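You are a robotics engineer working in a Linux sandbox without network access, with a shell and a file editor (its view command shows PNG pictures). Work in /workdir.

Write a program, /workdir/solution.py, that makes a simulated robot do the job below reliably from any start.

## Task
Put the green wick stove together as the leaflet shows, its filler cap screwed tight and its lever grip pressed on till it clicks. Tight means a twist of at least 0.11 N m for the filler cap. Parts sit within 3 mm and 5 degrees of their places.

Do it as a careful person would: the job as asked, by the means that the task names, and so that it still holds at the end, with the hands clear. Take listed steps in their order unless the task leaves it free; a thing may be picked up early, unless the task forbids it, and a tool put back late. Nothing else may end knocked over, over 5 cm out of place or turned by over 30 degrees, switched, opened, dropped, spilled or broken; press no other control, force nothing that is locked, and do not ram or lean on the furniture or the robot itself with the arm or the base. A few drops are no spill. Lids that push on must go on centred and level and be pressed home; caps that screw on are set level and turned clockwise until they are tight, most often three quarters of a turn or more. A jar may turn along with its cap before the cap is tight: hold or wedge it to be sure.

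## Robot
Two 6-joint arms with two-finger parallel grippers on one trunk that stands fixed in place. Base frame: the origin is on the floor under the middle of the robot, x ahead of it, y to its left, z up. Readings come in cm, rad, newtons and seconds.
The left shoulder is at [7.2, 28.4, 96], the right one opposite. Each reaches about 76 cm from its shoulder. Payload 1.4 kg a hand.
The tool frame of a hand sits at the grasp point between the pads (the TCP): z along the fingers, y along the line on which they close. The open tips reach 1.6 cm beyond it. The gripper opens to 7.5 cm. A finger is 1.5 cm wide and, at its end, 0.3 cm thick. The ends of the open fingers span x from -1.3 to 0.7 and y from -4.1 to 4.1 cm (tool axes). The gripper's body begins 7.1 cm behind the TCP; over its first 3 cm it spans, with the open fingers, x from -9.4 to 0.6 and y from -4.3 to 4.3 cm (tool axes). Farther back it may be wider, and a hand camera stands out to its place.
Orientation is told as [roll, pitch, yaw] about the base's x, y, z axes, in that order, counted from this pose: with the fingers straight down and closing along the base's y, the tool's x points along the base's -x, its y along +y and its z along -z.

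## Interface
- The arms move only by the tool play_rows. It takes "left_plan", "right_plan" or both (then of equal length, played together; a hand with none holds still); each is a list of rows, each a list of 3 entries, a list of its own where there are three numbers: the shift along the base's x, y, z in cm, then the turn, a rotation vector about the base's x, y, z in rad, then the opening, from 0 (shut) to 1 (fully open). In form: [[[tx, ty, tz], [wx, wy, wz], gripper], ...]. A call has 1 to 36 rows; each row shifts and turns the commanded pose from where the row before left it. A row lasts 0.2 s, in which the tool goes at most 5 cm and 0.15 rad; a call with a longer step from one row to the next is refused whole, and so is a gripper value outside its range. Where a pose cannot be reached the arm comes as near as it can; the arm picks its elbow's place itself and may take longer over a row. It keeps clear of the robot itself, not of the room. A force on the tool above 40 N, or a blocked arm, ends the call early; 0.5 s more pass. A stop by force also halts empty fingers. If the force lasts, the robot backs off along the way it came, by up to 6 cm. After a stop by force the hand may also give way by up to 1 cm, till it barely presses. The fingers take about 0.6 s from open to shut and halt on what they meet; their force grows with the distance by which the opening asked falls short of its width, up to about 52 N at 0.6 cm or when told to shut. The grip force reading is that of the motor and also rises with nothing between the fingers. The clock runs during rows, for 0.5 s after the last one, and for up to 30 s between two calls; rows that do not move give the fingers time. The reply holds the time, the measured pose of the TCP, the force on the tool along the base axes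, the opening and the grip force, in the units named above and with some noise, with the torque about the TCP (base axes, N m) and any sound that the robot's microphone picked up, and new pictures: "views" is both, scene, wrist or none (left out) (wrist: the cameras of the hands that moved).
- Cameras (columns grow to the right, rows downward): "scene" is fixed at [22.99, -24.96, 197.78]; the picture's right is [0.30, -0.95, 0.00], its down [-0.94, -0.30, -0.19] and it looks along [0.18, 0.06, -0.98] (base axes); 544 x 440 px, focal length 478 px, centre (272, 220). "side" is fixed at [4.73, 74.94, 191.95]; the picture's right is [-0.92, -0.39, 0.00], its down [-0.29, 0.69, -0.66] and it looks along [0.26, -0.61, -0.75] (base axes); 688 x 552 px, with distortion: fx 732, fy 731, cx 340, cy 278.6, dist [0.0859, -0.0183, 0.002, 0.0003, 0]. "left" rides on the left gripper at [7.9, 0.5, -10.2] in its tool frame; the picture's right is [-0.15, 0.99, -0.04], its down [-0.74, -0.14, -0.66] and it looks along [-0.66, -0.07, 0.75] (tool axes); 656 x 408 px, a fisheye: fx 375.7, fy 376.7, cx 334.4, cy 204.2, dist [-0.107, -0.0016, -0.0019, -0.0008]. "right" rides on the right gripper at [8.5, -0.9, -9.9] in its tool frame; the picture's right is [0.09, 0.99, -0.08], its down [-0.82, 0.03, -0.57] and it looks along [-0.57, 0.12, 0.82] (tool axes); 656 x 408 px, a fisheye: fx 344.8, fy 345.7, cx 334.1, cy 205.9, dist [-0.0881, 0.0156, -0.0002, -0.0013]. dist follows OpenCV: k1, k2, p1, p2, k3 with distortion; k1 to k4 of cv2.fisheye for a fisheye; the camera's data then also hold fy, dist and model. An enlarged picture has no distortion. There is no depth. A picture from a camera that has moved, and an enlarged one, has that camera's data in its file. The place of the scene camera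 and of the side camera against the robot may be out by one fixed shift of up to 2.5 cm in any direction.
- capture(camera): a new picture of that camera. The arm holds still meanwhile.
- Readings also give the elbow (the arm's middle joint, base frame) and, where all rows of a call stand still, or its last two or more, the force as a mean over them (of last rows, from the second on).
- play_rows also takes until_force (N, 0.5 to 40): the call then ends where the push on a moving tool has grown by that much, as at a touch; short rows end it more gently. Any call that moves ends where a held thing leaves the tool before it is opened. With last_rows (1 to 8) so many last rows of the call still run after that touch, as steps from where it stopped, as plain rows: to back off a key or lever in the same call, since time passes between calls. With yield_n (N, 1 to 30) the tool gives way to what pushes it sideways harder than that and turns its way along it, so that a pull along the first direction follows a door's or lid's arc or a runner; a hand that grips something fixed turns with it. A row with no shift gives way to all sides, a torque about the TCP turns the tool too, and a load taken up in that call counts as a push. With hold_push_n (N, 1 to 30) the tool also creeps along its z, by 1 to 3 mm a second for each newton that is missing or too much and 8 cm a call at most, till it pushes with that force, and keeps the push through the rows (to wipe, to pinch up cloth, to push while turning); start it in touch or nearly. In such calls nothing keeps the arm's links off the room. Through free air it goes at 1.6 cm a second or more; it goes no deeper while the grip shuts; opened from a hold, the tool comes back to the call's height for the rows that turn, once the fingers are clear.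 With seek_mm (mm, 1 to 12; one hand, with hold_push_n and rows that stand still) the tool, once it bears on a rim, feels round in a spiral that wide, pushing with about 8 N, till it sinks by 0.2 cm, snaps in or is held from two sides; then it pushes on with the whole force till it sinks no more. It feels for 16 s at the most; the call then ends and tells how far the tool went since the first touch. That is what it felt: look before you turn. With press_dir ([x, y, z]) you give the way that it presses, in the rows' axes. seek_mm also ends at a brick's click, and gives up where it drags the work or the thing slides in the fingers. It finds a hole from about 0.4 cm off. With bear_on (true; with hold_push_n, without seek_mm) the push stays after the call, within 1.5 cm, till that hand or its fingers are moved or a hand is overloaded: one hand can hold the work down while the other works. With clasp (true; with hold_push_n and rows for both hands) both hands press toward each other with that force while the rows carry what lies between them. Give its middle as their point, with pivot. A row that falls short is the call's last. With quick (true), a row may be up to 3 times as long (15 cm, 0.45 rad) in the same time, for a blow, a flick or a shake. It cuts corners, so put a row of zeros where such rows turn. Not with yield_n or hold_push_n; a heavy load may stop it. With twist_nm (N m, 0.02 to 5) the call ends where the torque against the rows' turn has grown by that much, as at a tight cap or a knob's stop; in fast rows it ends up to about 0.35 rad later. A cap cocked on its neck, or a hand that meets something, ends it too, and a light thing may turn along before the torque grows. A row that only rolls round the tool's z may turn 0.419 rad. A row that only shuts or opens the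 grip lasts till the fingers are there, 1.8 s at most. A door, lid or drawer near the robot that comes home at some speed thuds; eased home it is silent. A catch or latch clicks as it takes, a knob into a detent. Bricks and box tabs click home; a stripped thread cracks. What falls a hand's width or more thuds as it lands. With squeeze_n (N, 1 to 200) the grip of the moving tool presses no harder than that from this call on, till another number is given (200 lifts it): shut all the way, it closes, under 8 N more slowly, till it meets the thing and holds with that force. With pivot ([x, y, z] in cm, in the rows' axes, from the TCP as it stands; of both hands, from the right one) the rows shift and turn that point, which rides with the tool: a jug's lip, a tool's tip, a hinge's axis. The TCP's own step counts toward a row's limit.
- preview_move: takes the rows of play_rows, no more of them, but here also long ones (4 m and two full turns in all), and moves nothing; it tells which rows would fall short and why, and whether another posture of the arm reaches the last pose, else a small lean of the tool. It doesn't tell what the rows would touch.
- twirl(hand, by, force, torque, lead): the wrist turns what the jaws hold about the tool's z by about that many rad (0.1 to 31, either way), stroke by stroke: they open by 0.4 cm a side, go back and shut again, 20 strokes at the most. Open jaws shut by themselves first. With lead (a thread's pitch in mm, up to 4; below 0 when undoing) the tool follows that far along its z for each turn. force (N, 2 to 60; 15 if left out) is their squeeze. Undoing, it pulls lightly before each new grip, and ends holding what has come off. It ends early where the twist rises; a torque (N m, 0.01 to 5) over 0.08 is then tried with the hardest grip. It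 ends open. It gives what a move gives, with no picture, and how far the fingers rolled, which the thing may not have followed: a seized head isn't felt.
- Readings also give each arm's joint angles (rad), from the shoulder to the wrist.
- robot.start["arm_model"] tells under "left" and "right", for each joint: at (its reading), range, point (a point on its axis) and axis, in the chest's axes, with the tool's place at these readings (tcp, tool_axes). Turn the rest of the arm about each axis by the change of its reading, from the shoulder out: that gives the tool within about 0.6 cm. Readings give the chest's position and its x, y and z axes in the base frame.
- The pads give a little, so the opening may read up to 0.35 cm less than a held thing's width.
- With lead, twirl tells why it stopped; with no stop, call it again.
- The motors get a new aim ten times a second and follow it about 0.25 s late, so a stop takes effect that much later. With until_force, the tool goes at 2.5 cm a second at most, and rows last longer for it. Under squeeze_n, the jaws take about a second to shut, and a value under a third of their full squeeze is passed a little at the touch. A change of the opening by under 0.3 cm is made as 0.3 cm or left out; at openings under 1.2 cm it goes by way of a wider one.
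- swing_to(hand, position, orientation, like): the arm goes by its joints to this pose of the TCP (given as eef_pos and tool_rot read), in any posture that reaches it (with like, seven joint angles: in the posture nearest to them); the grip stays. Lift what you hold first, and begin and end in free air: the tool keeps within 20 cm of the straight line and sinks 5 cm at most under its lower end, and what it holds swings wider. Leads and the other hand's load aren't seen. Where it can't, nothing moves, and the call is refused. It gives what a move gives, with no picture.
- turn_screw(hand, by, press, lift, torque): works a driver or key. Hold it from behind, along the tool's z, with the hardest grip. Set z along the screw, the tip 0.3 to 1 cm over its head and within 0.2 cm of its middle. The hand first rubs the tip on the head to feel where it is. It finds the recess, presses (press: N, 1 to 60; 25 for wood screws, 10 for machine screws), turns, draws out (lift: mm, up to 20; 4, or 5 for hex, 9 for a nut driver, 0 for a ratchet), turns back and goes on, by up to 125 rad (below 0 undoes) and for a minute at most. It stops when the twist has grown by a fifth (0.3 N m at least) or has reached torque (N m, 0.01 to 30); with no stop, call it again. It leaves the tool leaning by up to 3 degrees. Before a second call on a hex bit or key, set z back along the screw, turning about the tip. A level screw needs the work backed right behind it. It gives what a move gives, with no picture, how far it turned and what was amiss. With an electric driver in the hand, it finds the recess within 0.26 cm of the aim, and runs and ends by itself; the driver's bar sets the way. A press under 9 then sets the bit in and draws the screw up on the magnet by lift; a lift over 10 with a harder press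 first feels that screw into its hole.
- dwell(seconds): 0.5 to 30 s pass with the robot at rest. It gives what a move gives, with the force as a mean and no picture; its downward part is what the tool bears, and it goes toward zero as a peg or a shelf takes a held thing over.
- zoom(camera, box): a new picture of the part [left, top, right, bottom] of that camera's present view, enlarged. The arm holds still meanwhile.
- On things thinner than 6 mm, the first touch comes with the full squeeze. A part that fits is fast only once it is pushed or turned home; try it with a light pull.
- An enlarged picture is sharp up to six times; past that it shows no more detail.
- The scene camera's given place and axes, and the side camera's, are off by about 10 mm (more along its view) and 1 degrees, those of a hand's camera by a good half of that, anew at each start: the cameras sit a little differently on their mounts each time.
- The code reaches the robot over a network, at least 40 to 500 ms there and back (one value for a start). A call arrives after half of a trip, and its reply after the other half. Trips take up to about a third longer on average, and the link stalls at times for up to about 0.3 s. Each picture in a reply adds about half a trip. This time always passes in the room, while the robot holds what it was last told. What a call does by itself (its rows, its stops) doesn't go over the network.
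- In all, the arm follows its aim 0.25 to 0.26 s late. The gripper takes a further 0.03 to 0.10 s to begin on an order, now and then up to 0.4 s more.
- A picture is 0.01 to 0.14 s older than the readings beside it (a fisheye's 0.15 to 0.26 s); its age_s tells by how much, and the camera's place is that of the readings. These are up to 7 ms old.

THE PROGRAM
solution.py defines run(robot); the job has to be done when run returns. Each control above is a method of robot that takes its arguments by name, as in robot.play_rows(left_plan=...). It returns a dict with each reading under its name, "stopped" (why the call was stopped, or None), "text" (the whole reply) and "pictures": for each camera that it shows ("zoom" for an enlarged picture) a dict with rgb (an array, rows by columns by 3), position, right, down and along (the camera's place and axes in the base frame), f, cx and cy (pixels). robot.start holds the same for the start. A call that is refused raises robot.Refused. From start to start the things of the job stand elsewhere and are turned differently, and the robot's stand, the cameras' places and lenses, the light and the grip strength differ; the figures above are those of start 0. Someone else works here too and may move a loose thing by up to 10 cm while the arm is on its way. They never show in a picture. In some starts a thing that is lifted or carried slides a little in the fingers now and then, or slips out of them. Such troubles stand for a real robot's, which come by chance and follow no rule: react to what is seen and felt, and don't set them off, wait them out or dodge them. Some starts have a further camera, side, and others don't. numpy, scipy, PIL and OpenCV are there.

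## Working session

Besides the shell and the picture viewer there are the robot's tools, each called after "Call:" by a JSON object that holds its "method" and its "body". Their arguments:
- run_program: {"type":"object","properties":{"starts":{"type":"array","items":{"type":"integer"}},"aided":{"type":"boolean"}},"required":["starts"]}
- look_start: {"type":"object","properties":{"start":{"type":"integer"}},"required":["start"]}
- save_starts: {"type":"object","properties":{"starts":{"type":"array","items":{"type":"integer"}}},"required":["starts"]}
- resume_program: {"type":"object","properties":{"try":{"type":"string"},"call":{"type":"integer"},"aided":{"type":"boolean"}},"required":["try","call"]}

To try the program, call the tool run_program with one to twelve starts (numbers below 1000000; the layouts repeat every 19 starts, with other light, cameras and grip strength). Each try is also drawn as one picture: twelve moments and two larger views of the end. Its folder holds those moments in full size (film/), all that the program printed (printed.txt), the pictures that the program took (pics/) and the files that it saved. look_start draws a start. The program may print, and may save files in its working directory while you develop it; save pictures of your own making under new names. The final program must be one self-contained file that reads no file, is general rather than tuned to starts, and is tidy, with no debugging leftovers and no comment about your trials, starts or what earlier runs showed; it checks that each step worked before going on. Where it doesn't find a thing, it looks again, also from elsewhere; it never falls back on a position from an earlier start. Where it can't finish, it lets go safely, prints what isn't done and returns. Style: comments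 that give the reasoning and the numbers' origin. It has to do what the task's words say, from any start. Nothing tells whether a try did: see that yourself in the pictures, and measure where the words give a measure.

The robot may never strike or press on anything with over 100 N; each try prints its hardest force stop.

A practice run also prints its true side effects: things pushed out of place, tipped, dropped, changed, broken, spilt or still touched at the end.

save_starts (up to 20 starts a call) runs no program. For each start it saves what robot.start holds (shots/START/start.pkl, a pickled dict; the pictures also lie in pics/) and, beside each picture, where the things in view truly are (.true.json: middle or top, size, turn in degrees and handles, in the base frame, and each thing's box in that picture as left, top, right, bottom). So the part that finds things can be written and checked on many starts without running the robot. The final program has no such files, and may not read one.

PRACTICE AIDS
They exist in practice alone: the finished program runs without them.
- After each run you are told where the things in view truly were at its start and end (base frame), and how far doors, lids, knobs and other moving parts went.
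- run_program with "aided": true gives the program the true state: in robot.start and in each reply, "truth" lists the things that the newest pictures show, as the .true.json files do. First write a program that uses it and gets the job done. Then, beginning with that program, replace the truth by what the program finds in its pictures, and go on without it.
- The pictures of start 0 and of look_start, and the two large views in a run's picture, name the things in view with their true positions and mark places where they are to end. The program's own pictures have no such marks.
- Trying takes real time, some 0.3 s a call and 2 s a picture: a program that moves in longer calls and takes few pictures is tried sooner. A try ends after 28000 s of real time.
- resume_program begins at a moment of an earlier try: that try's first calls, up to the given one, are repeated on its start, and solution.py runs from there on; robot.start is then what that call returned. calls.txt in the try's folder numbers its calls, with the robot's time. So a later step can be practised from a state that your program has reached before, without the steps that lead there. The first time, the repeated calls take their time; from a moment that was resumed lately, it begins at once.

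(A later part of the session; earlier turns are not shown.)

```bash
cd /workdir && cat src/l_plan.py src/f_parts.py
```

```text
from k_survey import *

# ---------------------------------------------------------------------------
# Choosing the arm and the grasp
# ---------------------------------------------------------------------------

PINCH = np.array([0, 0, 0.8])  # on the tool: half way from its centre point to the fingertips
# For a hand heading along the part's x: where it may pinch, the width there, and the free space
# that each open finger gets. The hand may come from any heading, so sleeves are taken by their
# wall and rings by their band at the side, where the fingers lie along it.
PINCHES = {
    "grip": ([(0, 0, 1.7)], 2.1, 0.8),
    "cap": ([(0, 0, 1.25)], 3.2, 0.85),
    "wick": ([(0, 0, 10.1)], 0.9, 0.65),
    "narrow sleeve": ([(0, 0, 6.0)], 5.7, 0.9),
    "spreader": ([(0, 0, 2.3)], 1.4, 0.8),
    "wide sleeve": ([(0, -4.78, 7.8), (0, 4.78, 7.8)], 0.3, 0.63),
    "shield": ([(0, -6.0, 9.25), (0, 6.0, 9.25)], 0.3, 0.53),
    "post": ([(0, 0, 12.9), (0, 0, 13.7)], 1.18, 0.65),
    "ring": ([(0, -8.65, 1.9), (0, 8.65, 1.9)], 4.64, 0.9),
    "stand": ([(0, -7.5, 1.15), (0, 7.5, 1.15)], 1.1, 0.7),
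}
SPARE_ON_SEAT = {"shield": 0.18, "cap": 0.45}  # the wide sleeve and the burner plate are close by
# How far a part rises from its seat till it is free of it.
SEAT_DEPTH = {"grip": 1.3, "cap": 1.03, "wick": 9.0, "narrow sleeve": 2.8, "spreader": 0.8,
              "wide sleeve": 10.1, "shield": 10.1, "post": 3.0, "ring": 1.55, "stand": 1.1}
YAWS, TILTS = np.arange(48) * 7.5 * DEG, np.arange(-18, 19) * 7.5 * DEG
AS_HELD = (-1, 0, 0)  # where `grasps` lists the one that a part is in
GOOD = 0.5  # a quality above which no detour is worth looking for


@functools.lru_cache(None)
def pinch_poses(name, scale):
    """Tool poses in a part's frame, by pinch, tilt and heading, and which of them have the hand
    clear of the rest of the part."""
    points, width, spare = PINCHES[name]
    ahead = pose(scale * np.array(points)[:, None, None], hand_axes(0.0, TILTS[:, None]))
    tools = upright((0, 0, 0), YAWS) @ ahead @ pose(-PINCH)
    balls, part = hand_balls(width + 2 * spare), Thing(name, SHAPES[name], np.eye(4), scale)
    return tools, clearance([part], apply(tools, balls[:, :3]), balls[:, 3], 0.3) > 0.1


def grasps(part):
    """Those poses, and for a part in a hand one more pinch: the true one."""
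    tools, usable = pinch_poses(part.name, round(part.scale * 200) / 200)
    if isinstance(part.frame.parent, Arm):
        tools = np.r_[tools, 0 * tools[:1] + upright((0, 0, 0), YAWS) @ inv(part.frame.local)]
        usable = np.r_[usable, np.zeros_like(usable[:1])]
        usable[AS_HELD[:2]] = True
    return tools, usable


def quality(world, arm, part, T, rise, gap):
    """How well each grasp of a part at T serves, with a straight way `rise` cm up from it:
    about 1 with ample joint leeway and room round the hand, 0 if it can't be done."""
    (tools, usable), balls = grasps(part), hand_balls(gap)
    tools, result, pinch = T @ tools, np.zeros(usable.shape), np.indices(usable.shape)[0]
    taken = pinch == len(PINCHES[part.name][0])  # its errors are known, so it needs less margin
    use = np.flatnonzero(usable & (taken | (np.abs(tools[..., 2, 1]) < 0.2)))
    tools, pinch, taken = tools.reshape(-1, 4, 4)[use], pinch.flat[use], taken.flat[use]
    leeway = np.minimum(arm.leeway(tools), arm.leeway(shifted(tools, rise * UP))) + 0.04 * taken
    heights = tools[:, 2, :3] @ balls[:, :3].T + tools[:, 2, 3:] - balls[:, 3] - world.level
    # A pinch may be up to 0.6 cm shallower, so as to keep the tips off the table.
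    body, tips = heights[:, balls[:, 2] < -3].min(1), heights.min(1) + 0.6
    keep = (leeway > LEEWAY) & (body > 0.8 - 0.4 * taken) & (tips > 0)
    if not keep.any():
        return result
    tools = tools[keep]
    rising = apply(tools, balls[:, :3]) + np.multiply.outer([0, 2, 4.5], UP)[:, None, None]
    free = clearance(world.things(part), rising, balls[:, 3], 1.0).min(0) + 0.25 * taken[keep]
    scores = np.clip([leeway[keep] / 0.3, free / 0.5, body[keep] / 2], 0, 2)
    # Among those that serve, an upright hand with level jaws at the first pinch is the best.
    awkward = (0.1 * np.arccos(np.clip(-tools[:, 2, 2], -1, 1)) + np.abs(tools[:, 2, 1]).clip(0, 0.2)
               + 0.04 * pinch[keep])
    result.flat[use[keep]] = ((free > 0.05) * np.minimum(scores.min(0), tips[keep] / 0.6).clip(0, 1)
                              * (0.8 + 0.05 * scores.sum(0) - awkward))
    return result


def seats(world, name):
    """Where parts of that name belong, in the tank's frame."""
    ring = SOCKETS[0, 2] + 14.5 - SEAT_DEPTH["ring"]
    heights = {"spreader": PLATE + 8.0 - SEAT_DEPTH["spreader"], "ring": ring, "stand": ring + 1.8}
    places = {"grip": [PIN - SEAT_DEPTH["grip"] * UP], "cap": [NECK - SEAT_DEPTH["cap"] * UP],
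              "wick": TUBES, "post": SOCKETS}
    return pose(np.array(places.get(name, [heights.get(name, PLATE) * UP])) * world.scale)


class Place:
    """A pose of a part on a base frame, and how well each arm grasps it there, or `drop` cm over
    it. `depth` is how far the part has to rise to be free."""

    def __init__(self, world, part, base, local, drop=0.0):
        self.part, self.base, self.local, self.drop = part, base, local, drop
        self.is_seat = base is world.tank.frame
        self.depth = part.scale * (SEAT_DEPTH[part.name] if self.is_seat else
                                   HOLE_DEPTH if world.owner(base) else 0.5)
        _, width, spare = PINCHES[part.name]
        spare = SPARE_ON_SEAT.get(part.name, spare) if self.is_seat else spare
        self.gap = round(min(width * part.scale + 2 * spare, FULL_GAP), 1)
        self.grasps = grasps(part)[0]
        self.free = self.each = np.array([
            quality(world, arm, part, shifted(self.T, drop * UP), self.depth - drop + 2.5, self.gap)
            for arm in world.arms])
        if self.is_seat and part.name == "cap":  # the longer the clockwise stroke, the better
            ahead = [np.roll(self.free, steps, -1) for steps in range(12)]
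            self.each = np.minimum.accumulate(ahead).mean(0)
        # Grasps that the part's symmetry makes the same count as the best of them.
        repeats = SYMMETRY.get(part.name, len(YAWS))
        self.serves = self.each.reshape(*self.each.shape[:-1], repeats, -1).max(-2)
        if base in world.arms:
            self.serves[:] = 0
            self.serves[(world.arms.index(base), *AS_HELD)] = 1

    @property
    def T(self):
        return self.base.T @ self.local

    def heading(self, index):
        """The best of the headings that count as one in `serves`."""
        same = np.arange(index[3], len(YAWS), self.serves.shape[-1])
        return same[self.each[index[:3]][same].argmax()]

    def grasp(self, index):
        return self.grasps[index[1], index[2], self.heading(index)]


class Move:
    """Carrying a part from one place to another; `worth` says how good each grasp is there."""

    def __init__(self, world, source, target, worth, discount=1.0):
        both = np.minimum(source.serves, worth) * (1 + 0.05 * (source.serves + worth))
        # After a mishap, don't insist on the very same grasp.
        both *= 1 - 0.1 * min(world.mishaps, 4) * world.random.random(both.shape)
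        self.index = np.unravel_index(both.argmax(), both.shape)
        self.value, self.arm = discount * both[self.index], world.arms[self.index[0]]
        self.part, self.source, self.target = source.part, source, target


def present_place(world, part):
    return Place(world, part, part.frame.parent, part.frame.local)


def free_spots(world, part, count):
    """Roomy spots on the table. It surely reaches as far as the things that stood on it."""
    spots = np.insert(lattice(*WORK_AREA, 1.5), 2, world.level, 1)
    spots = spots[np.max(spots[:, :2] @ world.top[:, :2].T + world.top[:, 2], 1) < -3]
    column = spots[:, None] + np.multiply.outer([1, 4, 7, 10], UP)
    free = clearance(world.things(part), column, 0.0, part.radius + 6) - part.radius
    for thing in world.named("tank", "ring", "stand", "shield", "wide sleeve"):  # nor inside these
        if thing is not part:
            free[norm(spots - thing.T[:3, 3]) < norm(thing.shape.extent[0, :2])] = 0
    spots, free, chosen = spots[free > 1], free[free > 1], []
    apart = 30 - 0.5 * norm(spots[:, :2] - [35, 0])  # first where both arms reach well
    for _ in range(min(count, len(spots))):
        chosen.append(spots[np.argmax(np.minimum(apart, 14) + free - 0.15 * spots[:, 0])])
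        apart = np.minimum(apart if len(chosen) > 1 else np.inf, norm(spots - chosen[-1]))
    return chosen


def stopovers(world, part):
    """Places at which a part can be let go and taken anew. Rods stand only in a rack."""
    if part.name in RODS:
        for rack in world.named(*RACK_HOLES):
            for hole in np.array(RACK_HOLES[rack.name]) * part.scale:
                rivals = [rod for rod in world.on(rack.frame) if rod is not part]
                if (part.name, rack.name) != ("post", "long rack") and all(
                        norm(rod.frame.local[:2, 3] - hole[:2]) > 1.5 for rod in rivals):
                    yield Place(world, part, rack.frame, pose(hole))
    rests = [np.eye(4)] * (part.name not in RODS)
    rests += [lying(part.name)] * int(part.name in ROLLERS and part.T[2, 2] < 0.7)
    for place, rest in itertools.product(free_spots(world, part, 12), rests):
        count = 1 + 3 * (part.name in SYMMETRY) if rest[2, 2] > 0.9 else 12
        for yaw in np.arange(count) * 2 * np.pi / SYMMETRY.get(part.name, 1) / count:
            T = upright(place, yaw) @ pose(rest[:3, 3] * part.scale, rest[:3, :3])
            yield Place(world, part, world.table, inv(world.table.T) @ T)


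def detour(world, source, targets):
    """The first of up to four moves that bring a part to a target by way of stopovers."""
    stops, moves = list(stopovers(world, source.part)), []
    worth = np.max([target.serves for target in targets], 0)
    for discount in (0.6, 0.4, 0.27) if stops else ():
        worths = [np.minimum(stop.serves, np.minimum(stop.serves, worth).max()) for stop in stops]
        moves += [Move(world, source, *pair, discount) for pair in zip(stops, worths)]
        worth = np.max(worths, 0)
    return moves


def clearing(world, source):
    """Moves that set a loose part aside which keeps the hands from the source."""
    part = source.part
    for other in world.on(world.table):
        near = norm(other.middle - part.middle) < other.radius + part.radius + 12
        if other is part or other.name not in PINCHES or not near:
            continue
        world.parts.remove(other)
        freed = present_place(world, part).serves.max()
        world.parts.append(other)
        if freed > source.serves.max() + 0.3:
            start = present_place(world, other)
            yield from (Move(world, start, stop, stop.serves, 0.25 * freed)
                        for stop in stopovers(world, other)
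                        if norm(stop.T[:3, 3] - part.middle) > other.radius + 15)


def best_move(moves, part):
    move = max(moves, key=lambda move: move.value, default=None)
    if move is None or move.value <= 0:
        raise Trouble(f"no hand can get the {part.name} to a place")
    return move


def next_move(world, parts, seat):
    """The best way to get one of these like parts to the seat, or nearer to it."""
    # A socket far behind the shield may only be reached by letting the post fall the last cm.
    targets = [Place(world, parts[0], world.tank.frame, seat, drop)
               for drop in ((0.0, 1.0) if parts[0].name == "post" else (0.0,))]
    sources, moves = [], []
    for part in parts:
        sources.append(present_place(world, part))
        moves += [Move(world, sources[-1], target, target.serves, 1 - 0.6 * target.drop)
                  for target in targets]
        if max(move.value for move in moves) > 0.95:
            break
    if max(move.value for move in moves) < GOOD:
        source = max(sources, key=lambda source: source.serves.max())
        moves += detour(world, source, targets)
        moves += clearing(world, source) if source.serves.max() < GOOD else []
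    return best_move(moves, parts[0])
from e_kin import *

# ---------------------------------------------------------------------------
# The stove's parts and what else stands about. The sizes were measured in close-up pictures and
# hold for a tank 24 cm across; one common scale for them all is found at each start. Every
# origin is the middle of the underside, and the tank's x points along its lever.
# ---------------------------------------------------------------------------

TUBES = circle(3.8, 8, 1.2, 22.5 * DEG)  # where the wicks' feet end up
SOCKETS = circle(9.5, 3, 5.5, 30 * DEG)  # and the posts'
NECK, PIN = np.array([0, 9.6, 8.8]), np.array([14.2, 0, 8.2])  # their tops
PLATE = 9.42  # the floor of the burner plate
HOLE_DEPTH = 3.9
RACK_HOLES = {
    "long rack": [(x, y, 0.6) for x in (-5.4, -1.8, 1.8, 5.4) for y in (-2.0, 2.0)],
    "short rack": [(x, 0, 0.6) for x in (-4.5, 0, 4.5)],
}


def rod(radius, length, colour):
    return Shape(lathe([(0, 0), (radius - 0.16, 0), (radius, 0.3), (radius, length - 0.3),
                        (radius - 0.16, length), (0, length)], colour))


def sleeve(inner, outer, height, colour, rim):
    return Shape(lathe([(inner, 0), (outer, 0), (outer, height), (inner, height), (inner, 0)],
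                       colour, colours={2: rim}, blind=(0, 4)))


def fin(angle):
    side = [(7.0, 0), (10.4, 0), (10.4, 2.75), (4.0, 2.75), (4.0, 2.0)]
    return block([about(2, angle) @ [r, y, z] for r, z in side for y in (-0.28, 0.28)], BLACK)


def leaflet():
    """A card that leans back by 30 degrees, with the three darkest of its pictures."""
    lean = about(1, 30 * DEG)
    pictures = [circle(size, 12)[:, ::-1] * [1, 1, squat] + [0, y, z] for y, z, size, squat in
                ((14.8, 21.3, 3.9, 0.74), (-5.0, 4.2, 2.9, 1.15), (-15.2, 4.4, 3.4, 1.0))]
    card = np.array(list(itertools.product([0], (-20.8, 20.8), (0, 29.4))))
    return Shape(block(np.r_[card, card + [0.1, 0, 0]] @ lean.T, PAPER),
                 *[block(np.r_[p, p - [0.02, 0, 0]] @ lean.T, GREEN) for p in pictures])


SHAPES = {
    "tank": Shape(
        lathe([(11.935, 0), (11.935, 4.72), (11.29, 5.49), (0, 5.49)], GREEN, blind=(0,)),
        lathe([(0, 9.0), (6.69, 9.0), (6.69, 10.2), (6.43, 10.2), (6.43, PLATE), (0, PLATE)],
              IRON, colours={1: BLACK, 3: BLACK}),
        lathe([(0.955, 5.49), (0.955, 8.8), (0.79, 8.8), (0, 8.8)], BRASS, NECK, {2: IRON}),
        lathe([(0.35, 6.8), (0.35, 8.0), (0.25, 8.2), (0, 8.2)], STEEL, PIN, blind=(1,)),
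        box((3, 15.2), (-0.85, 0.85), (6.5, 6.8), STEEL),
        *[lathe([(0.75, PLATE), (0.75, 10.2), (0.6, 10.2), (0.6, 9.43), (0, 9.43)], IRON, at,
                {1: STEEL, 3: BLACK}, blind=(3,)) for at in TUBES],
        *[lathe([(0.75, 5.49), (0.75, 9.0)], IRON, at, blind=(0, 1)) for at in TUBES],
        *[lathe([(1.04, 5.49), (1.04, 8.5), (0.78, 8.5), (0.78, 5.5), (0, 5.5)], GREEN, at,
                {1: PALE_GREEN, 3: BLACK}, blind=(3,)) for at in SOCKETS]),
    "grip": Shape(lathe([(0, 0.01), (0.49, 0.01), (0.79, 0), (1.09, 2.4), (0.79, 2.8), (0, 2.8)],
                        RED, colours={0: BLACK})),
    "cap": Shape(lathe([(0, 0), (1.61, 0), (1.61, 1.97), (0, 1.97)], BRASS)),
    "wick": rod(0.45, 11.0, COTTON),
    "narrow sleeve": sleeve(2.7, 2.84, 8.0, TIN, COTTON),
    "spreader": Shape(lathe([(0, 0.8), (3.1, 0.8), (3.1, 1.04), (0.7, 1.24), (0.7, 2.64),
                             (0.5, 2.87), (0, 2.87)], IRON, colours={3: BLACK}),
                      lathe([(0, 0), (2.4, 0), (2.4, 0.8)], IRON, blind=(2,))),
    "wide sleeve": sleeve(4.78, 4.93, 9.0, TIN, COTTON),
    "shield": sleeve(5.95, 6.1, 10.0, GREEN, PALE_GREEN),
    "post": rod(0.59, 14.5, BLACK),
    "ring": Shape(lathe([(6.38, 1.55), (11.02, 1.55), (11.02, 2.9), (10.76, 2.9), (10.76, 1.8),
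                         (6.38, 1.8), (6.38, 1.55)], GREEN, colours={2: PALE_GREEN}, blind=(6,)),
                  *[lathe([(0.59, 1.8), (0, 1.9)], STEEL, at) for at in SOCKETS],
                  *[lathe([(0, 0), (1.0, 0), (1.0, 1.55)], STEEL, at, blind=(2,))
                    for at in SOCKETS]),
    "stand": Shape(lathe([(7.0, 0), (8.1, 0), (8.1, 0.6), (7.0, 0.6), (7.0, 0)], BLACK,
                         blind=(4,)), *[fin((45 + 90 * k) * DEG) for k in range(4)]),
    "long rack": Shape(box((-7.25, 7.25), (-3.75, 3.75), (0, 4.5), OAK)),
    "short rack": Shape(box((-6.75, 6.75), (-3.0, 3.0), (0, 4.5), OAK)),
    "leaflet": leaflet(),
}
# How often a shape repeats in a full turn about its z; the others are round.
SYMMETRY = {"tank": 1, "leaflet": 1, "long rack": 2, "short rack": 2, "ring": 3, "stand": 4}
RODS = ("wick", "post")
ROLLERS = (*RODS, "grip", "cap", "narrow sleeve", "wide sleeve", "shield")  # can lie on their side
```

```bash
cd /workdir && cat dev/harness.py tools/dev.py tools/build.py tools/ed.py; cat src/c_belief.py
```

```text
"""Dev wrapper: logs calls and sightings of the program in src/ without touching it."""
import sys,time,pickle,os,json,glob,importlib,traceback,re
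sys.path[:0]=['/workdir/src','/workdir/tools','/workdir/dev']
import numpy as np, cv2
np.set_printoptions(precision=2,suppress=True,linewidth=220)
S=dict(n=0,f=None,k=0,truth={},t=0,t0=time.time())
def log(*a):
    if S['f'] is None: S['f']=open('log.txt','w',buffering=1)
    print('%d'%S['n'],*a,file=S['f'])
class Spy:
    def __init__(s,robot): s.r=robot; s.start=robot.start; s.Refused=robot.Refused
    def __getattr__(s,k):
        if k.startswith('__') or k=='r': raise AttributeError(k)
        def f(**kw):
            try: r=getattr(s.r,k)(**kw)
            except s.Refused as e: S['n']+=1; log('REFUSED',k,e); raise
            S['n']+=1; S['t']=r.get('time_s',S['t'])
            if r.get('truth'): S['truth']=r['truth']
            extra=[l for l in r['text'].split('\n') if l.strip() and not re.match(r'(time_s|left_|right_|chest |left joints|right joints|stops so far)',l)] if 'time_s' in r else []
            if extra or r.get('stopped'): log('TEXT',k,r.get('stopped'),' | '.join(extra)[:400])
            return r
        return f
def draw(v,ols):
    im=v.rgb[:,:,::-1].copy()
    for o in ols:
        if not len(o): continue
        px=v.project(o.thing.at(o.own)); ok=o.search(2.)[1]>.33
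        for p,k in zip(px,ok): cv2.circle(im,tuple(np.round(p*8).astype(int)),7,(255,255,0) if k else (255,0,255),-1,cv2.LINE_AA,3)
    return im[::-1,::-1] if v.name in('left','right') else im
def patch(M):
    W=M.World; sight,match,settle=W.sight,W.match,M.Arm.settle
    def match2(s,*a,**k): S['fit']=match(s,*a,**k); return S['fit']
    def sight2(s,view,part,*a,**k):
        S['fit']=None; L0=part.frame.local; g0=part.frame.guess; C=view and s.cameras[view.name].T
        r=sight(s,view,part,*a,**k); f=S['fit']; S['k']+=1
        if f and f.count:
            log(' see#%d'%S['k'],view.name,part.name,r,'sup %.2f n%d sh%.2f'%(f.support,f.count,f.outline.share),'step',f.step[:3],f.step[3:6]/M.DEG,'sw %.3f'%f.step[7],'LOOSE' if part.frame.guess is not g0 else '')
            T=view.T; view.T=C; cv2.imwrite('s%04d.jpg'%S['k'],draw(view,[f.outline]),[1,80]); view.T=T
        else: log(' see',view and view.name,part.name,r)
        return r
    def settle2(s,*a,**k):
        n=S['n']; r=settle(s,*a,**k); log(' settle',s.side,'%.3f'%r,'calls',S['n']-n,'F',s.force,'strain',s.strain[:3]); return r
    W.match,W.sight,M.Arm.settle=match2,sight2,settle2
def save(world,tag):
    r=world.robot; world.robot=None; pickle.dump((world,r.start,S['n']+S.get('base',0)),open(f'ck_{tag}.pkl','wb')); world.robot=r
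    log('CHECKPOINT',tag,'sim',S['t'],'real',round(time.time()-S['t0']))
def restore(robot,path):
    world,start,S['base']=pickle.load(open(path,'rb')); robot.start=start; world.robot=robot
    import f_parts
    for p in world.parts: p.shape=f_parts.SHAPES[p.name]
    world.top=f_parts.ConvexHull(np.concatenate([p.at(p.shape.extent)[:,:2] for p in world.parts])).equations if not hasattr(world,'top') else world.top
    for a in world.arms: a.__dict__.pop('strain',0); a.__dict__.setdefault('droop',np.zeros(6)); a.__dict__.setdefault('command',a.as_read(a.q))
    D=world.__dict__
    for k,v in dict(random=np.random.default_rng(0),missing=[],sounds=[],mishaps=0).items(): D.setdefault(k,v)
    if 'tank' not in D: world.tank=world.named('tank')[0]
    for p in world.parts: p.__dict__.setdefault('known',True)
    return world
def report(world):
    for p in world.parts: log('  ',p.name,p.middle,'yaw %.0f'%np.degrees(np.arctan2(p.T[1,0],p.T[0,0])))
    b=world.belief; log('scale %.4f level %.2f'%(world.scale,world.level))
    for a in world.arms: log(a.side,'zeros',b.x[a.zeros]*57.3,'sd',np.sqrt(np.diag(b.P)[a.zeros])*57.3,'cam',b.x[a.camera.slot][:3],'sd',np.sqrt(np.diag(b.P)[a.camera.slot][:3]))

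def patch2(M):
    """log the job's steps and keep a checkpoint before each move"""
    import k_survey,m_handle,l_plan,j_route
    carry,inspect,get_clear,spot,survey,advance=M.carry,M.inspect,M.get_clear,k_survey.spot,M.survey,M.advance
    def advance2(w,name): save(w,str(S['n']+S.get('base',0))); advance(w,name)
    def carry2(w,m):
        log('=====',m.part.name,m.arm.side,'q %.2f'%m.value,'pinch',m.index[1],'tilt',round(M.TILTS[m.index[2]]/M.DEG),m.part.T[:3,3],m.target.T[:3,3],'SEAT' if m.target.is_seat else 'stop','cpu',round(time.process_time())); carry(w,m)
    def inspect2(w,p):
        e=M.between(M.respun(p.name,p.seat,p.frame.local),p.frame.local); log('RESULT',p.name,'%.2f'%M.misfit(p,w.tank.T@p.seat),e[:3],e[3:]/M.DEG); inspect(w,p)
    def get_clear2(w):
        if sys.exc_info()[0]: log('TROUBLE',sys.exc_info()[1],'@',' '.join('%s:%d'%(f.name,f.lineno) for f in traceback.extract_tb(sys.exc_info()[2])[3:]),'gaps',[a.gap for a in w.arms]); save(w,'t%d'%(S['n']+S.get('base',0)))
        get_clear(w)
    def spot2(w,v,p,*a): r=spot(w,v,p,*a); log('SPOT',v.name,p.name,'%.2f'%r[0],r[1][:3,3],'up %.1f'%r[1][2,2]); return r
    def survey2(w): survey(w); report(w); log('rods',sorted(round(float(p.like_post),2) for p in w.named('wick','post'))); save(w,'survey')
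    M.carry,M.inspect,M.get_clear,k_survey.spot,M.survey,M.advance=carry2,inspect2,get_clear2,spot2,survey2,advance2
    D=M.Delivery; check,sink,bear,hold=D.check,D.sink,M.Arm.bear,m_handle.take_hold
    def check2(s): r=check(s); log('  check %.2f h %.2f gap %.2f'%(r,s.height,s.arm.gap)); return r
    def sink2(s,*a): r=sink(s,*a); log('  sink',r if r else 'BLOCKED','h %.2f'%s.height,s.arm.force); return r
    def bear2(s,T,F,p,**k): bear(s,T,F,p,**k); log('  bear %.0f z %.2f'%(F[2],s.T[2,3]),s.force,'Mz',s.moment[2])
    def hold2(a,p,T): hold(a,p,T); log('  hold',p.name,a.gap)
    D.check,D.sink,M.Arm.bear,m_handle.take_hold=check2,sink2,bear2,hold2
def full(robot,ck=None,steps=None,before=None):
    import n_job as M
    patch(M); patch2(M); robot=Spy(robot)
    if steps: M.STEPS=steps
    if ck:
        w=restore(robot,'/workdir/runs/'+ck); M.World=lambda r: w; M.survey=before or (lambda w: None)
    try: M.run(robot)
    except Exception: log('CRASH',traceback.format_exc()); print('CRASH')
    log('END sim',S['t'],'real',round(time.time()-S['t0']),'cpu',round(time.process_time()))
import sys
open('/workdir/solution.py','w').write('''import sys,os; sys.path.insert(0,'/workdir/dev')
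from harness import *
def run(robot):
    full(robot,*%s.get(int(os.getcwd().split('start')[-1]),()))
'''%(sys.argv[1] if len(sys.argv)>1 else '{}'))
"""Concatenate src/*.py into one file."""
import glob,re,sys
head=open('/workdir/src/HEAD.txt').read()
parts=[re.sub(r'^from [a-z]_\w+ import \*\n+','',open(f).read()).strip('\n') for f in sorted(glob.glob('/workdir/src/[a-z]_*.py'))]
out=sys.argv[1] if len(sys.argv)>1 else '/workdir/solution.py'
open(out,'w').write(head+'\n\n\n'.join(parts)+'\n')
def sub(f,a,b,n=1):
    s=open(f).read(); assert a in s,(f,a); open(f,'w').write(s.replace(a,b) if n==0 else s.replace(a,b,n))
def cut(f,a,b,new):
    """replace from the start of a up to (not including) b; b None = end of file"""
    s=open(f).read(); i=s.index(a); j=len(s) if b is None else s.index(b,i+1); open(f,'w').write(s[:i]+new+s[j:])
from b_shape import *

# ---------------------------------------------------------------------------
# What is known, and how well: one Kalman filter over all poses and calibrations
# ---------------------------------------------------------------------------


class Belief:
    """A Gaussian over unknowns that come in slots of six numbers."""

    SLOTS = 42  # 24 things, 2 fixed cameras, 4 for each arm, the table, the scale and spares

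    def __init__(self):
        self.x = np.zeros(6 * self.SLOTS)
        self.P = np.zeros((len(self.x), len(self.x)))
        self.used = 0

    def take(self, doubt):
        slot = slice(self.used, self.used + 6)
        self.used += 6
        self.P[slot, slot] = doubt
        return slot

    def fade(self, slot, keep, doubt):
        """Keep that share of what is known of a slot, and fill up with fresh doubt."""
        self.x[slot] *= keep
        self.P[slot] *= keep
        self.P[:, slot] *= keep
        self.P[slot, slot] += (1 - keep ** 2) * doubt


def spread(cm, rad, centre=(0, 0, 0)):
    """The covariance of a pose that may be shifted by `cm` and turned by `rad` (one number, or
    one for each axis) about a centre that is given from its origin."""
    lever = np.eye(6)
    lever[:3, 3:] = np.cross(centre, np.eye(3)).T
    root = lever * np.r_[np.broadcast_to(cm, 3), np.broadcast_to(rad, 3)]
    return root @ root.T


def turning(axes, centre):
    """Twists (motion of the world's origin, rotation) of turns about axes through a centre."""
    return np.concatenate([np.cross(centre, axes), axes], -1).T


class Frame:
    """A pose on a parent frame: a first guess, nudged by one slot of the belief."""

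    def __init__(self, belief, parent, guess, doubt):
        self.belief, self.parent, self.guess = belief, parent, guess
        self.slot = belief.take(doubt)

    @property
    def local(self):
        return nudge(self.guess, self.belief.x[self.slot])

    @property
    def T(self):
        return self.local if self.parent is None else self.parent.T @ self.local

    def twists(self):
        """How the pose moves with each number of the belief."""
        if self.parent is None:
            J, outer = np.zeros((6, len(self.belief.x))), np.eye(4)
        else:
            J, outer = self.parent.twists(), self.parent.T
        J[:3, self.slot][:, :3] = outer[:3, :3]
        J[:, self.slot][:, 3:] = turning(outer[:3, :3].T, (outer @ self.local)[:3, 3])
        return J

    def put(self, parent, T, doubt):
        """Start afresh from the pose T in the room, as a child of another frame."""
        self.parent, self.guess = parent, inv(parent.T) @ T
        self.belief.fade(self.slot, 0, doubt)

    def loosen(self, doubt):
        self.guess = self.local
        self.belief.x[self.slot] = 0
        self.belief.P[self.slot, self.slot] += doubt
```

```bash
cd /workdir && cat src/b_shape.py src/d_view.py
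```

```text
from a_geom import *

# ---------------------------------------------------------------------------
# Shapes: turned profiles and convex blocks, with their edges as a camera sees them
# ---------------------------------------------------------------------------

# Typical colours of upward faces. They only tell which way an edge's contrast should go.
WOOD, OAK, GREEN, PALE_GREEN = (205, 195, 150), (190, 140, 78), (54, 112, 72), (80, 140, 100)
IRON, BLACK, STEEL, TIN = (92, 87, 76), (36, 36, 33), (190, 186, 180), (165, 153, 112)
BRASS, RED, COTTON, PAPER = (165, 122, 15), (215, 55, 40), (255, 250, 225), (240, 235, 215)


def shade(colour, upward):
    """The room is lit from above, so walls and undersides look darker than tops."""
    return np.multiply.outer(0.62 + 0.38 * np.asarray(upward), colour)


def tone(rgb):
    """Logarithmic brightness: differences in it don't depend on exposure or colour cast."""
    return np.log(np.asarray(rgb, np.float32) + np.float32(25))


def lathe(profile, colour, at=(0, 0), colours=None, blind=()):
    """A body turned about a vertical axis through `at`. The (radius, height) profile runs
    outward along the bottom and up the outside. `colours` overrides single bands of it, and
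    the corners listed in `blind` give no usable edge."""
    return dict(profile=np.array(profile, float), colour=colour, at=np.array(at[:2], float),
                colours=colours or {}, blind=blind)


def block(corners, colour, edges=True):
    """A convex body."""
    corners = np.array(corners, float)
    hull = ConvexHull(corners)
    planes = hull.equations[np.unique(hull.equations.round(4), axis=0, return_index=True)[1]]
    lines = []
    for i, neighbours in enumerate(hull.neighbors if edges else []):
        for j in neighbours[neighbours > i]:
            a, b = hull.equations[i, :3], hull.equations[j, :3]
            if a @ b < 0.9995:
                ends = np.intersect1d(hull.simplices[i], hull.simplices[j])
                lines.append((corners[ends[0]], corners[ends[1]], unit(a + b)))
    return dict(corners=corners, planes=planes, lines=lines, colour=colour)


def box(xs, ys, zs, colour, edges=True):
    return block(list(itertools.product(xs, ys, zs)), colour, edges)


class Shape:
    def __init__(self, *bodies):
        self.bodies = bodies
        self.blocks = [b for b in bodies if "planes" in b]
        self.lines = [line for b in self.blocks for line in b["lines"]]
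        bands, tints, rings, extent = [], [], [], [b["corners"] for b in self.blocks]
        for body in (b for b in bodies if "profile" in b):
            profile, at = body["profile"], body["at"]
            normals = unit(np.diff(profile, axis=0)[:, ::-1] * [1, -1])
            for i, normal in enumerate(normals):
                bands.append(np.r_[at, profile[i], profile[i + 1]])
                tint = shade(body["colours"].get(i, body["colour"]), normal[1])
                tints.append(tint * (0.55 if normal[0] < -0.5 else 1))
            for i, corner in enumerate(profile):
                if corner[0] > 0 and i not in body["blind"]:
                    rings.append(np.r_[at, corner, unit(normals[max(i - 1, 0):i + 1].sum(0))])
                extent.append(circle(corner[0], 8, corner[1]) + [*at, 0])
        self.bands = np.array(bands).reshape(-1, 6)
        self.tints = np.array(tints).reshape(-1, 3)
        self.rings = np.array(rings).reshape(-1, 6)
        self.extent = np.concatenate(extent)
        self.middle = (self.extent.min(0) + self.extent.max(0)) / 2
        self.radius = norm(self.extent - self.middle).max()

    def edges(self, eye, gap):
        """Points about `gap` apart on all creases and outlines: place, tangent, way out."""
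        found = []
        for x, y, r, z, out_r, out_z in self.rings:
            count = int(np.clip(2 * np.pi * r / gap, 14, 90))
            angle = np.arange(count) * 2 * np.pi / count
            found.append((polar(r, angle, z) + [x, y, 0], polar(1, angle + np.pi / 2),
                          polar(out_r, angle, out_z)))
        lines = list(self.lines)
        for x, y, r0, z0, r1, z1 in self.bands[self.bands[:, 5] > self.bands[:, 3] + 0.1]:
            out_r, out_z = unit([z1 - z0, r0 - r1])
            away = np.hypot(eye[0] - x, eye[1] - y) + 1e-9
            cosine = (r0 * out_r + (z0 - eye[2]) * out_z) / (out_r * away)
            for side in (-1, 1) if abs(cosine) < 1 else ():
                angle = np.arctan2(eye[1] - y, eye[0] - x) + side * np.arccos(cosine)
                c, s = np.cos(angle), np.sin(angle)
                lines.append(np.array([[x + r0 * c, y + r0 * s, z0], [x + r1 * c, y + r1 * s, z1],
                                       [out_r * c, out_r * s, out_z]]))
        for a, b, out in lines:
            count = int(np.clip(norm(b - a) / gap, 2, 40))
            part = (np.arange(count)[:, None] + 0.5) / count
            found.append((a + part * (b - a), unit(b - a) + 0 * part, out + 0 * part))
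        return [np.concatenate(column) for column in zip(*found)]

    def cast(self, eye, rays):
        """For each ray from the eye: the multiple of it at which it hits, and the colour there."""
        depth, tint = np.full(len(rays), np.inf), np.zeros((len(rays), 3))
        near = np.flatnonzero(norm(np.cross(unit(rays), self.middle - eye)) < self.radius * 1.09)
        if not len(near):
            return depth, tint
        rays = rays[near]
        hits, tints = [], []
        with np.errstate(all="ignore"):
            if len(self.bands):
                x, y, r0, z0, r1, z1 = self.bands.T
                dx, dy, dz = (rays[:, i, None] + 1e-7 for i in range(3))
                # With u running from 0 to 1 across a band, the ray is at t0 + u * t1.
                t0, t1 = (z0 - eye[2]) / dz, (z1 - z0) / dz
                px, py = eye[0] - x + t0 * dx, eye[1] - y + t0 * dy
                a = t1 * t1 * (dx * dx + dy * dy) - (r1 - r0) ** 2
                b = t1 * (px * dx + py * dy) - r0 * (r1 - r0)
                root = np.sqrt(b * b - a * (px * px + py * py - r0 * r0))
                best = np.full(a.shape, np.inf)
                for u in ((-b - root) / a, (-b + root) / a):
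                    t = t0 + u * t1
                    best = np.where((u >= 0) & (u <= 1) & (t > 0) & (t < best), t, best)
                hits.append(best.min(1))
                tints.append(self.tints[best.argmin(1)])
            for body in self.blocks:
                normals = body["planes"][:, :3]
                slope = rays @ normals.T
                t = -(normals @ eye + body["planes"][:, 3]) / slope
                entry = np.where(slope < 0, t, -np.inf)
                first, last = entry.max(1), np.where(slope >= 0, t, np.inf).min(1)
                hits.append(np.where((first < last) & (first > 0), first, np.inf))
                tints.append(shade(body["colour"], normals[entry.argmax(1), 2]))
        winner = np.argmin(hits, 0), np.arange(len(near))
        depth[near], tint[near] = np.array(hits)[winner], np.array(tints)[winner]
        return depth, tint

    def distance(self, points):
        """How far points are from the surface (below zero only inside a block)."""
        x, y, r0, z0, r1, z1 = self.bands.T
        r = np.hypot(points[:, 0, None] - x, points[:, 1, None] - y) - r0
        z, dr, dz = points[:, 2, None] - z0, r1 - r0, z1 - z0
        u = np.clip((r * dr + z * dz) / (dr * dr + dz * dz), 0, 1)
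        nearest = np.sqrt(np.min((r - u * dr) ** 2 + (z - u * dz) ** 2, 1, initial=np.inf))
        for planes in (body["planes"] for body in self.blocks):
            nearest = np.minimum(nearest, np.max(points @ planes[:, :3].T + planes[:, 3], 1))
        return nearest

    def skin(self, gap):
        """Points about `gap` apart on the turned surfaces and along the blocks' edges."""
        def spaced(a, b):
            return np.linspace(a, b, int(norm(np.subtract(b, a)) / gap) + 2)

        circles = {(x, y, *place) for x, y, r0, z0, r1, z1 in self.bands
                   for place in spaced((r0, z0), (r1, z1))}
        return np.concatenate([circle(r, int(2 * np.pi * r / gap) + 3, z) + [x, y, 0]
                               for x, y, r, z in sorted(circles)]
                              + [spaced(a, b) for a, b, _ in self.lines])


class Thing:
    """A shape at a pose and a scale."""

    def __init__(self, name, shape, T, scale=1.0):
        self.name, self.shape, self.T, self.scale = name, shape, T, scale

    def at(self, points):
        return apply(self.T, np.asarray(points, float) * self.scale)

    def own(self, points):
        return apply(inv(self.T), points) / self.scale

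    @property
    def middle(self):
        return self.at(self.shape.middle)

    @property
    def radius(self):
        return self.shape.radius * self.scale

    def placed(self, T):
        return Thing(self.name, self.shape, T, self.scale)

    def nudged(self, step):
        """Shifted by step[:3], turned by step[3:6] and scaled up by step[6]."""
        return Thing(self.name, self.shape, nudge(self.T, step[:6]), self.scale + step[6])

    def cast(self, eye, rays):
        return self.shape.cast(self.own(eye), rays @ self.T[:3, :3] / self.scale)

    def distance(self, points):
        return self.shape.distance(self.own(points)) * self.scale

    def bounds(self):
        corners, bulge = self.at(self.shape.extent), 0.08 * self.radius
        return corners.min(0) - bulge, corners.max(0) + bulge


class Balls:
    """A rough stand-in for the robot's own links, which hide things and are in the way."""

    def __init__(self, centres, radii):
        self.centres, self.radii = centres, radii

    def cast(self, eye, rays):
        along = unit(rays) @ (self.centres - eye).T
        inside = self.radii ** 2 + along ** 2 - norm(self.centres - eye) ** 2
        entry = along - np.sqrt(np.abs(inside))
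        depth = np.where((inside > 0) & (entry > 0), entry, np.inf).min(1) / norm(rays)
        return depth, np.tile(np.array(IRON, float), (len(rays), 1))

    def distance(self, points):
        return np.min(cdist(points, self.centres) - self.radii, 1)

    def bounds(self):
        return self.centres.min(0) - self.radii.max(), self.centres.max(0) + self.radii.max()


def cast(things, eye, rays):
    """The nearest hit among several things; a ray that misses them all sees the table."""
    depth, tint = np.full(len(rays), np.inf), np.tile(np.array(WOOD, float), (len(rays), 1))
    for thing in things:
        hit, colour = thing.cast(eye, rays)
        nearer = hit < depth
        depth[nearer], tint[nearer] = hit[nearer], colour[nearer]
    return depth, tint


def clearance(things, centres, radii, enough):
    """The free space round each set of balls (the last axis but one), up to `enough`."""
    flat = centres.reshape(-1, 3)
    radii = np.broadcast_to(radii, centres.shape[:-1]).ravel()
    free = np.full(len(flat), float(enough))
    for thing in things:
        low, high = thing.bounds()
        near = np.flatnonzero(np.maximum(low - flat, flat - high).max(1) - radii < enough)
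        free[near] = np.minimum(free[near], thing.distance(flat[near]) - radii[near])
    return free.reshape(centres.shape[:-1]).min(-1)
from c_belief import *

# ---------------------------------------------------------------------------
# Pictures, and fitting shapes to the edges in them
# ---------------------------------------------------------------------------

# A step of a fit has nine numbers: shift, turn, scale, and a swelling of the thing's lower and of
# its upper end, which stands for blur, shading and errors of the shape.
STEP = 9


class View:
    """An enlarged picture (they have no distortion) with its camera's pose T."""

    def __init__(self, name, picture, T):
        self.name, self.rgb, self.T = name, picture["rgb"], T
        self.f = picture["f"]
        # The camera's data count from the picture's corner, OpenCV from the first pixel's middle.
        self.centre = np.array([picture["cx"], picture["cy"]]) - 0.5
        self.size = np.array(self.rgb.shape[1::-1])
        self.blurred = {}

    def project(self, points):
        local = (points - self.T[:3, 3]) @ self.T[:3, :3]
        return self.f * local[..., :2] / np.maximum(local[..., 2:], 1e-3) + self.centre

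    def rays(self, pixels):
        flat = (np.asarray(pixels, float) - self.centre) / self.f
        return np.concatenate([flat, np.ones(flat.shape[:-1] + (1,))], -1) @ self.T[:3, :3].T

    def detail(self, place):
        """Pixels to the cm at that place."""
        return self.f / norm(place - self.T[:3, 3])

    def inside(self, pixels, margin=3):
        return np.all((pixels > margin) & (pixels < self.size - 1 - margin), -1)

    def colours(self, pixels, blur):
        level = round(2 * np.log2(blur))
        if level not in self.blurred:
            self.blurred[level] = cv2.GaussianBlur(np.float32(self.rgb), (0, 0), 2 ** (level / 2))
        return cv2.remap(self.blurred[level], np.float32(pixels), None, cv2.INTER_LINEAR,
                         borderMode=cv2.BORDER_REPLICATE)


class Outline:
    """The edges of a thing that a view should show, with the contrast to expect between the
    places `width` pixels to either side of each."""

    def __init__(self, view, thing, others, width=1.0, most=600):
        self.view, self.thing, self.width = view, thing, width
        eye, axes, scene = view.T[:3, 3], thing.T[:3, :3], [thing, *others]
        edges = thing.shape.edges(thing.own(eye), 6 / view.detail(thing.middle))
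        own, along, out = edges
        use = np.flatnonzero(view.inside(view.project(thing.at(own))))
        self.share = len(use) / len(own)
        own, along, out = (column[thinned(use, 2 * most)] for column in edges)
        points = thing.at(own)
        seen = cast(scene, eye, points + 0.015 * out @ axes.T - eye)[0] > 1
        self.share *= seen.sum() / max(len(seen), 1)
        own, along, out, points = own[seen], along[seen], out[seen], points[seen]
        pixels = view.project(points)
        across = unit(view.project(points + 0.01 * along @ axes.T) - pixels)[:, ::-1] * [1, -1]
        sides = np.concatenate([pixels - width * across, pixels + width * across])
        before, after = np.split(tone(cast(scene, eye, view.rays(sides))[1]), 2)
        use = thinned(np.flatnonzero(norm(after - before) > 0.08), most)
        self.own, self.out, self.across = own[use], out[use], across[use]
        self.contrast = (after - before)[use]

    def __len__(self):
        return len(self.own)

    def slopes(self):
        """Pixels by which each point moves across its edge with each number of a step."""
        thing = self.thing
        points, out = thing.at(self.own)[:, None], self.out[:, None] @ thing.T[:3, :3].T
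        lever, high = points - thing.T[:3, 3], self.own[:, 2:, None] / (2 * thing.shape.middle[2])
        motions = np.concatenate([np.eye(3) + 0 * lever, np.cross(np.eye(3), lever),
                                  lever / thing.scale, out * (1 - high), out * high], 1)
        flow = (self.view.project(points + 1e-4 * motions) - self.view.project(points)) / 1e-4
        return np.einsum("nki,ni->nk", flow, self.across)

    def strength(self, before, after, rows=slice(None)):
        """From 0 to 1: how well the colours on two sides of a place suit each edge."""
        step, expected = tone(after) - tone(before), self.contrast[rows]
        size = np.sqrt(np.einsum("...i,...i", step, step)) + 1e-6
        agreement = np.einsum("nki,ni->nk", step, np.float32(unit(expected))) / size
        # A weak expected contrast may be reversed by shadows and reflections; a strong one not.
        floor = np.clip(1.0 - norm(expected) / 0.9, 0.0, 0.6)
        return size / (size + 0.15) * np.clip(2 * agreement, floor[:, None], 1)

    def search(self, reach):
        """The best edge within `reach` pixels of each point: its offset and its strength."""
        pixels = self.view.project(self.thing.at(self.own))
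        stride = max(0.5, reach / 12)
        offsets = np.arange(-14, 15) * stride
        colours = self.view.colours(pixels[:, None] + offsets[:, None] * self.across[:, None],
                                    0.7 if reach < 10 else 1.4)
        slope = norm(colours[:, 2:] - colours[:, :-2])
        strength = self.strength(colours[:, :-4], colours[:, 4:])
        left, middle, right = slope[:, :-2], slope[:, 1:-1], slope[:, 2:]
        offsets = offsets[2:-2]
        strength *= (middle >= left) & (middle > right) & (np.abs(offsets) <= reach)
        best = np.arange(len(pixels)), np.argmax(strength * np.exp(-(offsets / reach) ** 2), 1)
        fraction = (right - left)[best] / (2 * (2 * middle - left - right)[best] + 1e-6)
        return offsets[best[1]] + np.clip(fraction, -0.5, 0.5) * stride, strength[best]

    def scores(self, poses, most):
        """The mean strength of so many of the edges, for each of many trial poses."""
        rows = thinned(np.arange(len(self)), most)
        pixels = self.view.project(apply(poses, self.own[rows] * self.thing.scale)).swapaxes(0, 1)
        aside = self.across[rows, None] * self.width
        before, after = (self.view.colours(pixels + k * aside, self.width / 2) for k in (-1, 1))
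        return np.mean(self.strength(before, after, rows) * self.view.inside(pixels, 0), 0)


def thinned(items, most):
    return items[np.linspace(0, len(items) - 1, min(len(items), most)).astype(int)]


def rough_steps(view, thing, others, doubt):
    """First guesses for a fit: try poses scattered as the doubt allows, then ever closer round
    the best of them. The wider the doubt, the more guesses there are to ask for."""
    variances, axes = np.linalg.eigh(doubt)
    root, random = axes * np.sqrt(np.maximum(variances, 0)), np.random.default_rng(0)
    pixels = np.sqrt(np.mean(norm(Outline(view, thing, others, most=100).slopes() @ root) ** 2))
    for _ in range(int(np.clip(pixels / 6, pixels > 2, 5))):
        best = np.zeros((12, STEP))
        for size in 1.3 / 2.5 ** np.arange(5):
            outline = Outline(view, thing.nudged(root @ best[0]), others,
                              np.clip(size * pixels / 7, 1.5, 10), most=120)
            if size * pixels < 2 or len(outline) < 8:
                break
            trials = np.r_[best, np.repeat(best, 100, 0) + random.normal(0, size, (1200, STEP))]
            scores = outline.scores(nudge(thing.T, (trials @ root.T)[:, :6]), 120)
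            best = trials[np.argsort(0.001 * norm(trials) ** 2 - scores)[:12]]
        yield root @ best[0]


class Fit:
    """A thing drawn onto the edges of one view, from a first step and within a prior doubt.
    The picture's own cost of a step s is s @ information @ s - 2 * pull @ s."""

    def __init__(self, view, thing, others, doubt, step, reaches):
        self.support = self.count = 0
        # Edges are found to half a pixel; shapes are true to about 0.15 mm.
        variance = 0.5 ** 2 + (0.015 * view.detail(thing.middle)) ** 2
        for turn, reach in enumerate(reaches):
            if turn in (0, len(reaches) - 2):
                outline = Outline(view, thing.nudged(step), others)
                if len(outline) < 10:
                    return
            offsets, strength = outline.search(reach)
            J = outline.slopes()
            offsets = offsets + J[:, :7] @ step[:7]
            for _ in range(4):
                weight = strength * (strength > 0.25)
                weight = weight / (1 + ((offsets - J @ step) / (0.4 * reach)) ** 2) ** 2
                # Neighbouring points err alike: all of them count as 25 at the most.
                weight *= min(0.5, 25 / (weight.sum() + 1e-9)) / variance
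                self.information, self.pull = (J.T * weight) @ J, (J.T * weight) @ offsets
                step = self.best_step(doubt)
            outline.thing = thing.nudged(step)
        self.step, self.thing, self.outline = step, outline.thing, outline
        self.count, self.support = len(outline), np.mean(outline.search(2.0)[1] > 0.33)

    def best_step(self, doubt):
        return doubt @ np.linalg.solve(self.information @ doubt + np.eye(STEP), self.pull)

    def surprise(self, doubt):
        """Twice the negative log likelihood of the picture under a doubt, less a constant."""
        return (np.linalg.slogdet(self.information @ doubt + np.eye(STEP))[1]
                - self.pull @ self.best_step(doubt))
```

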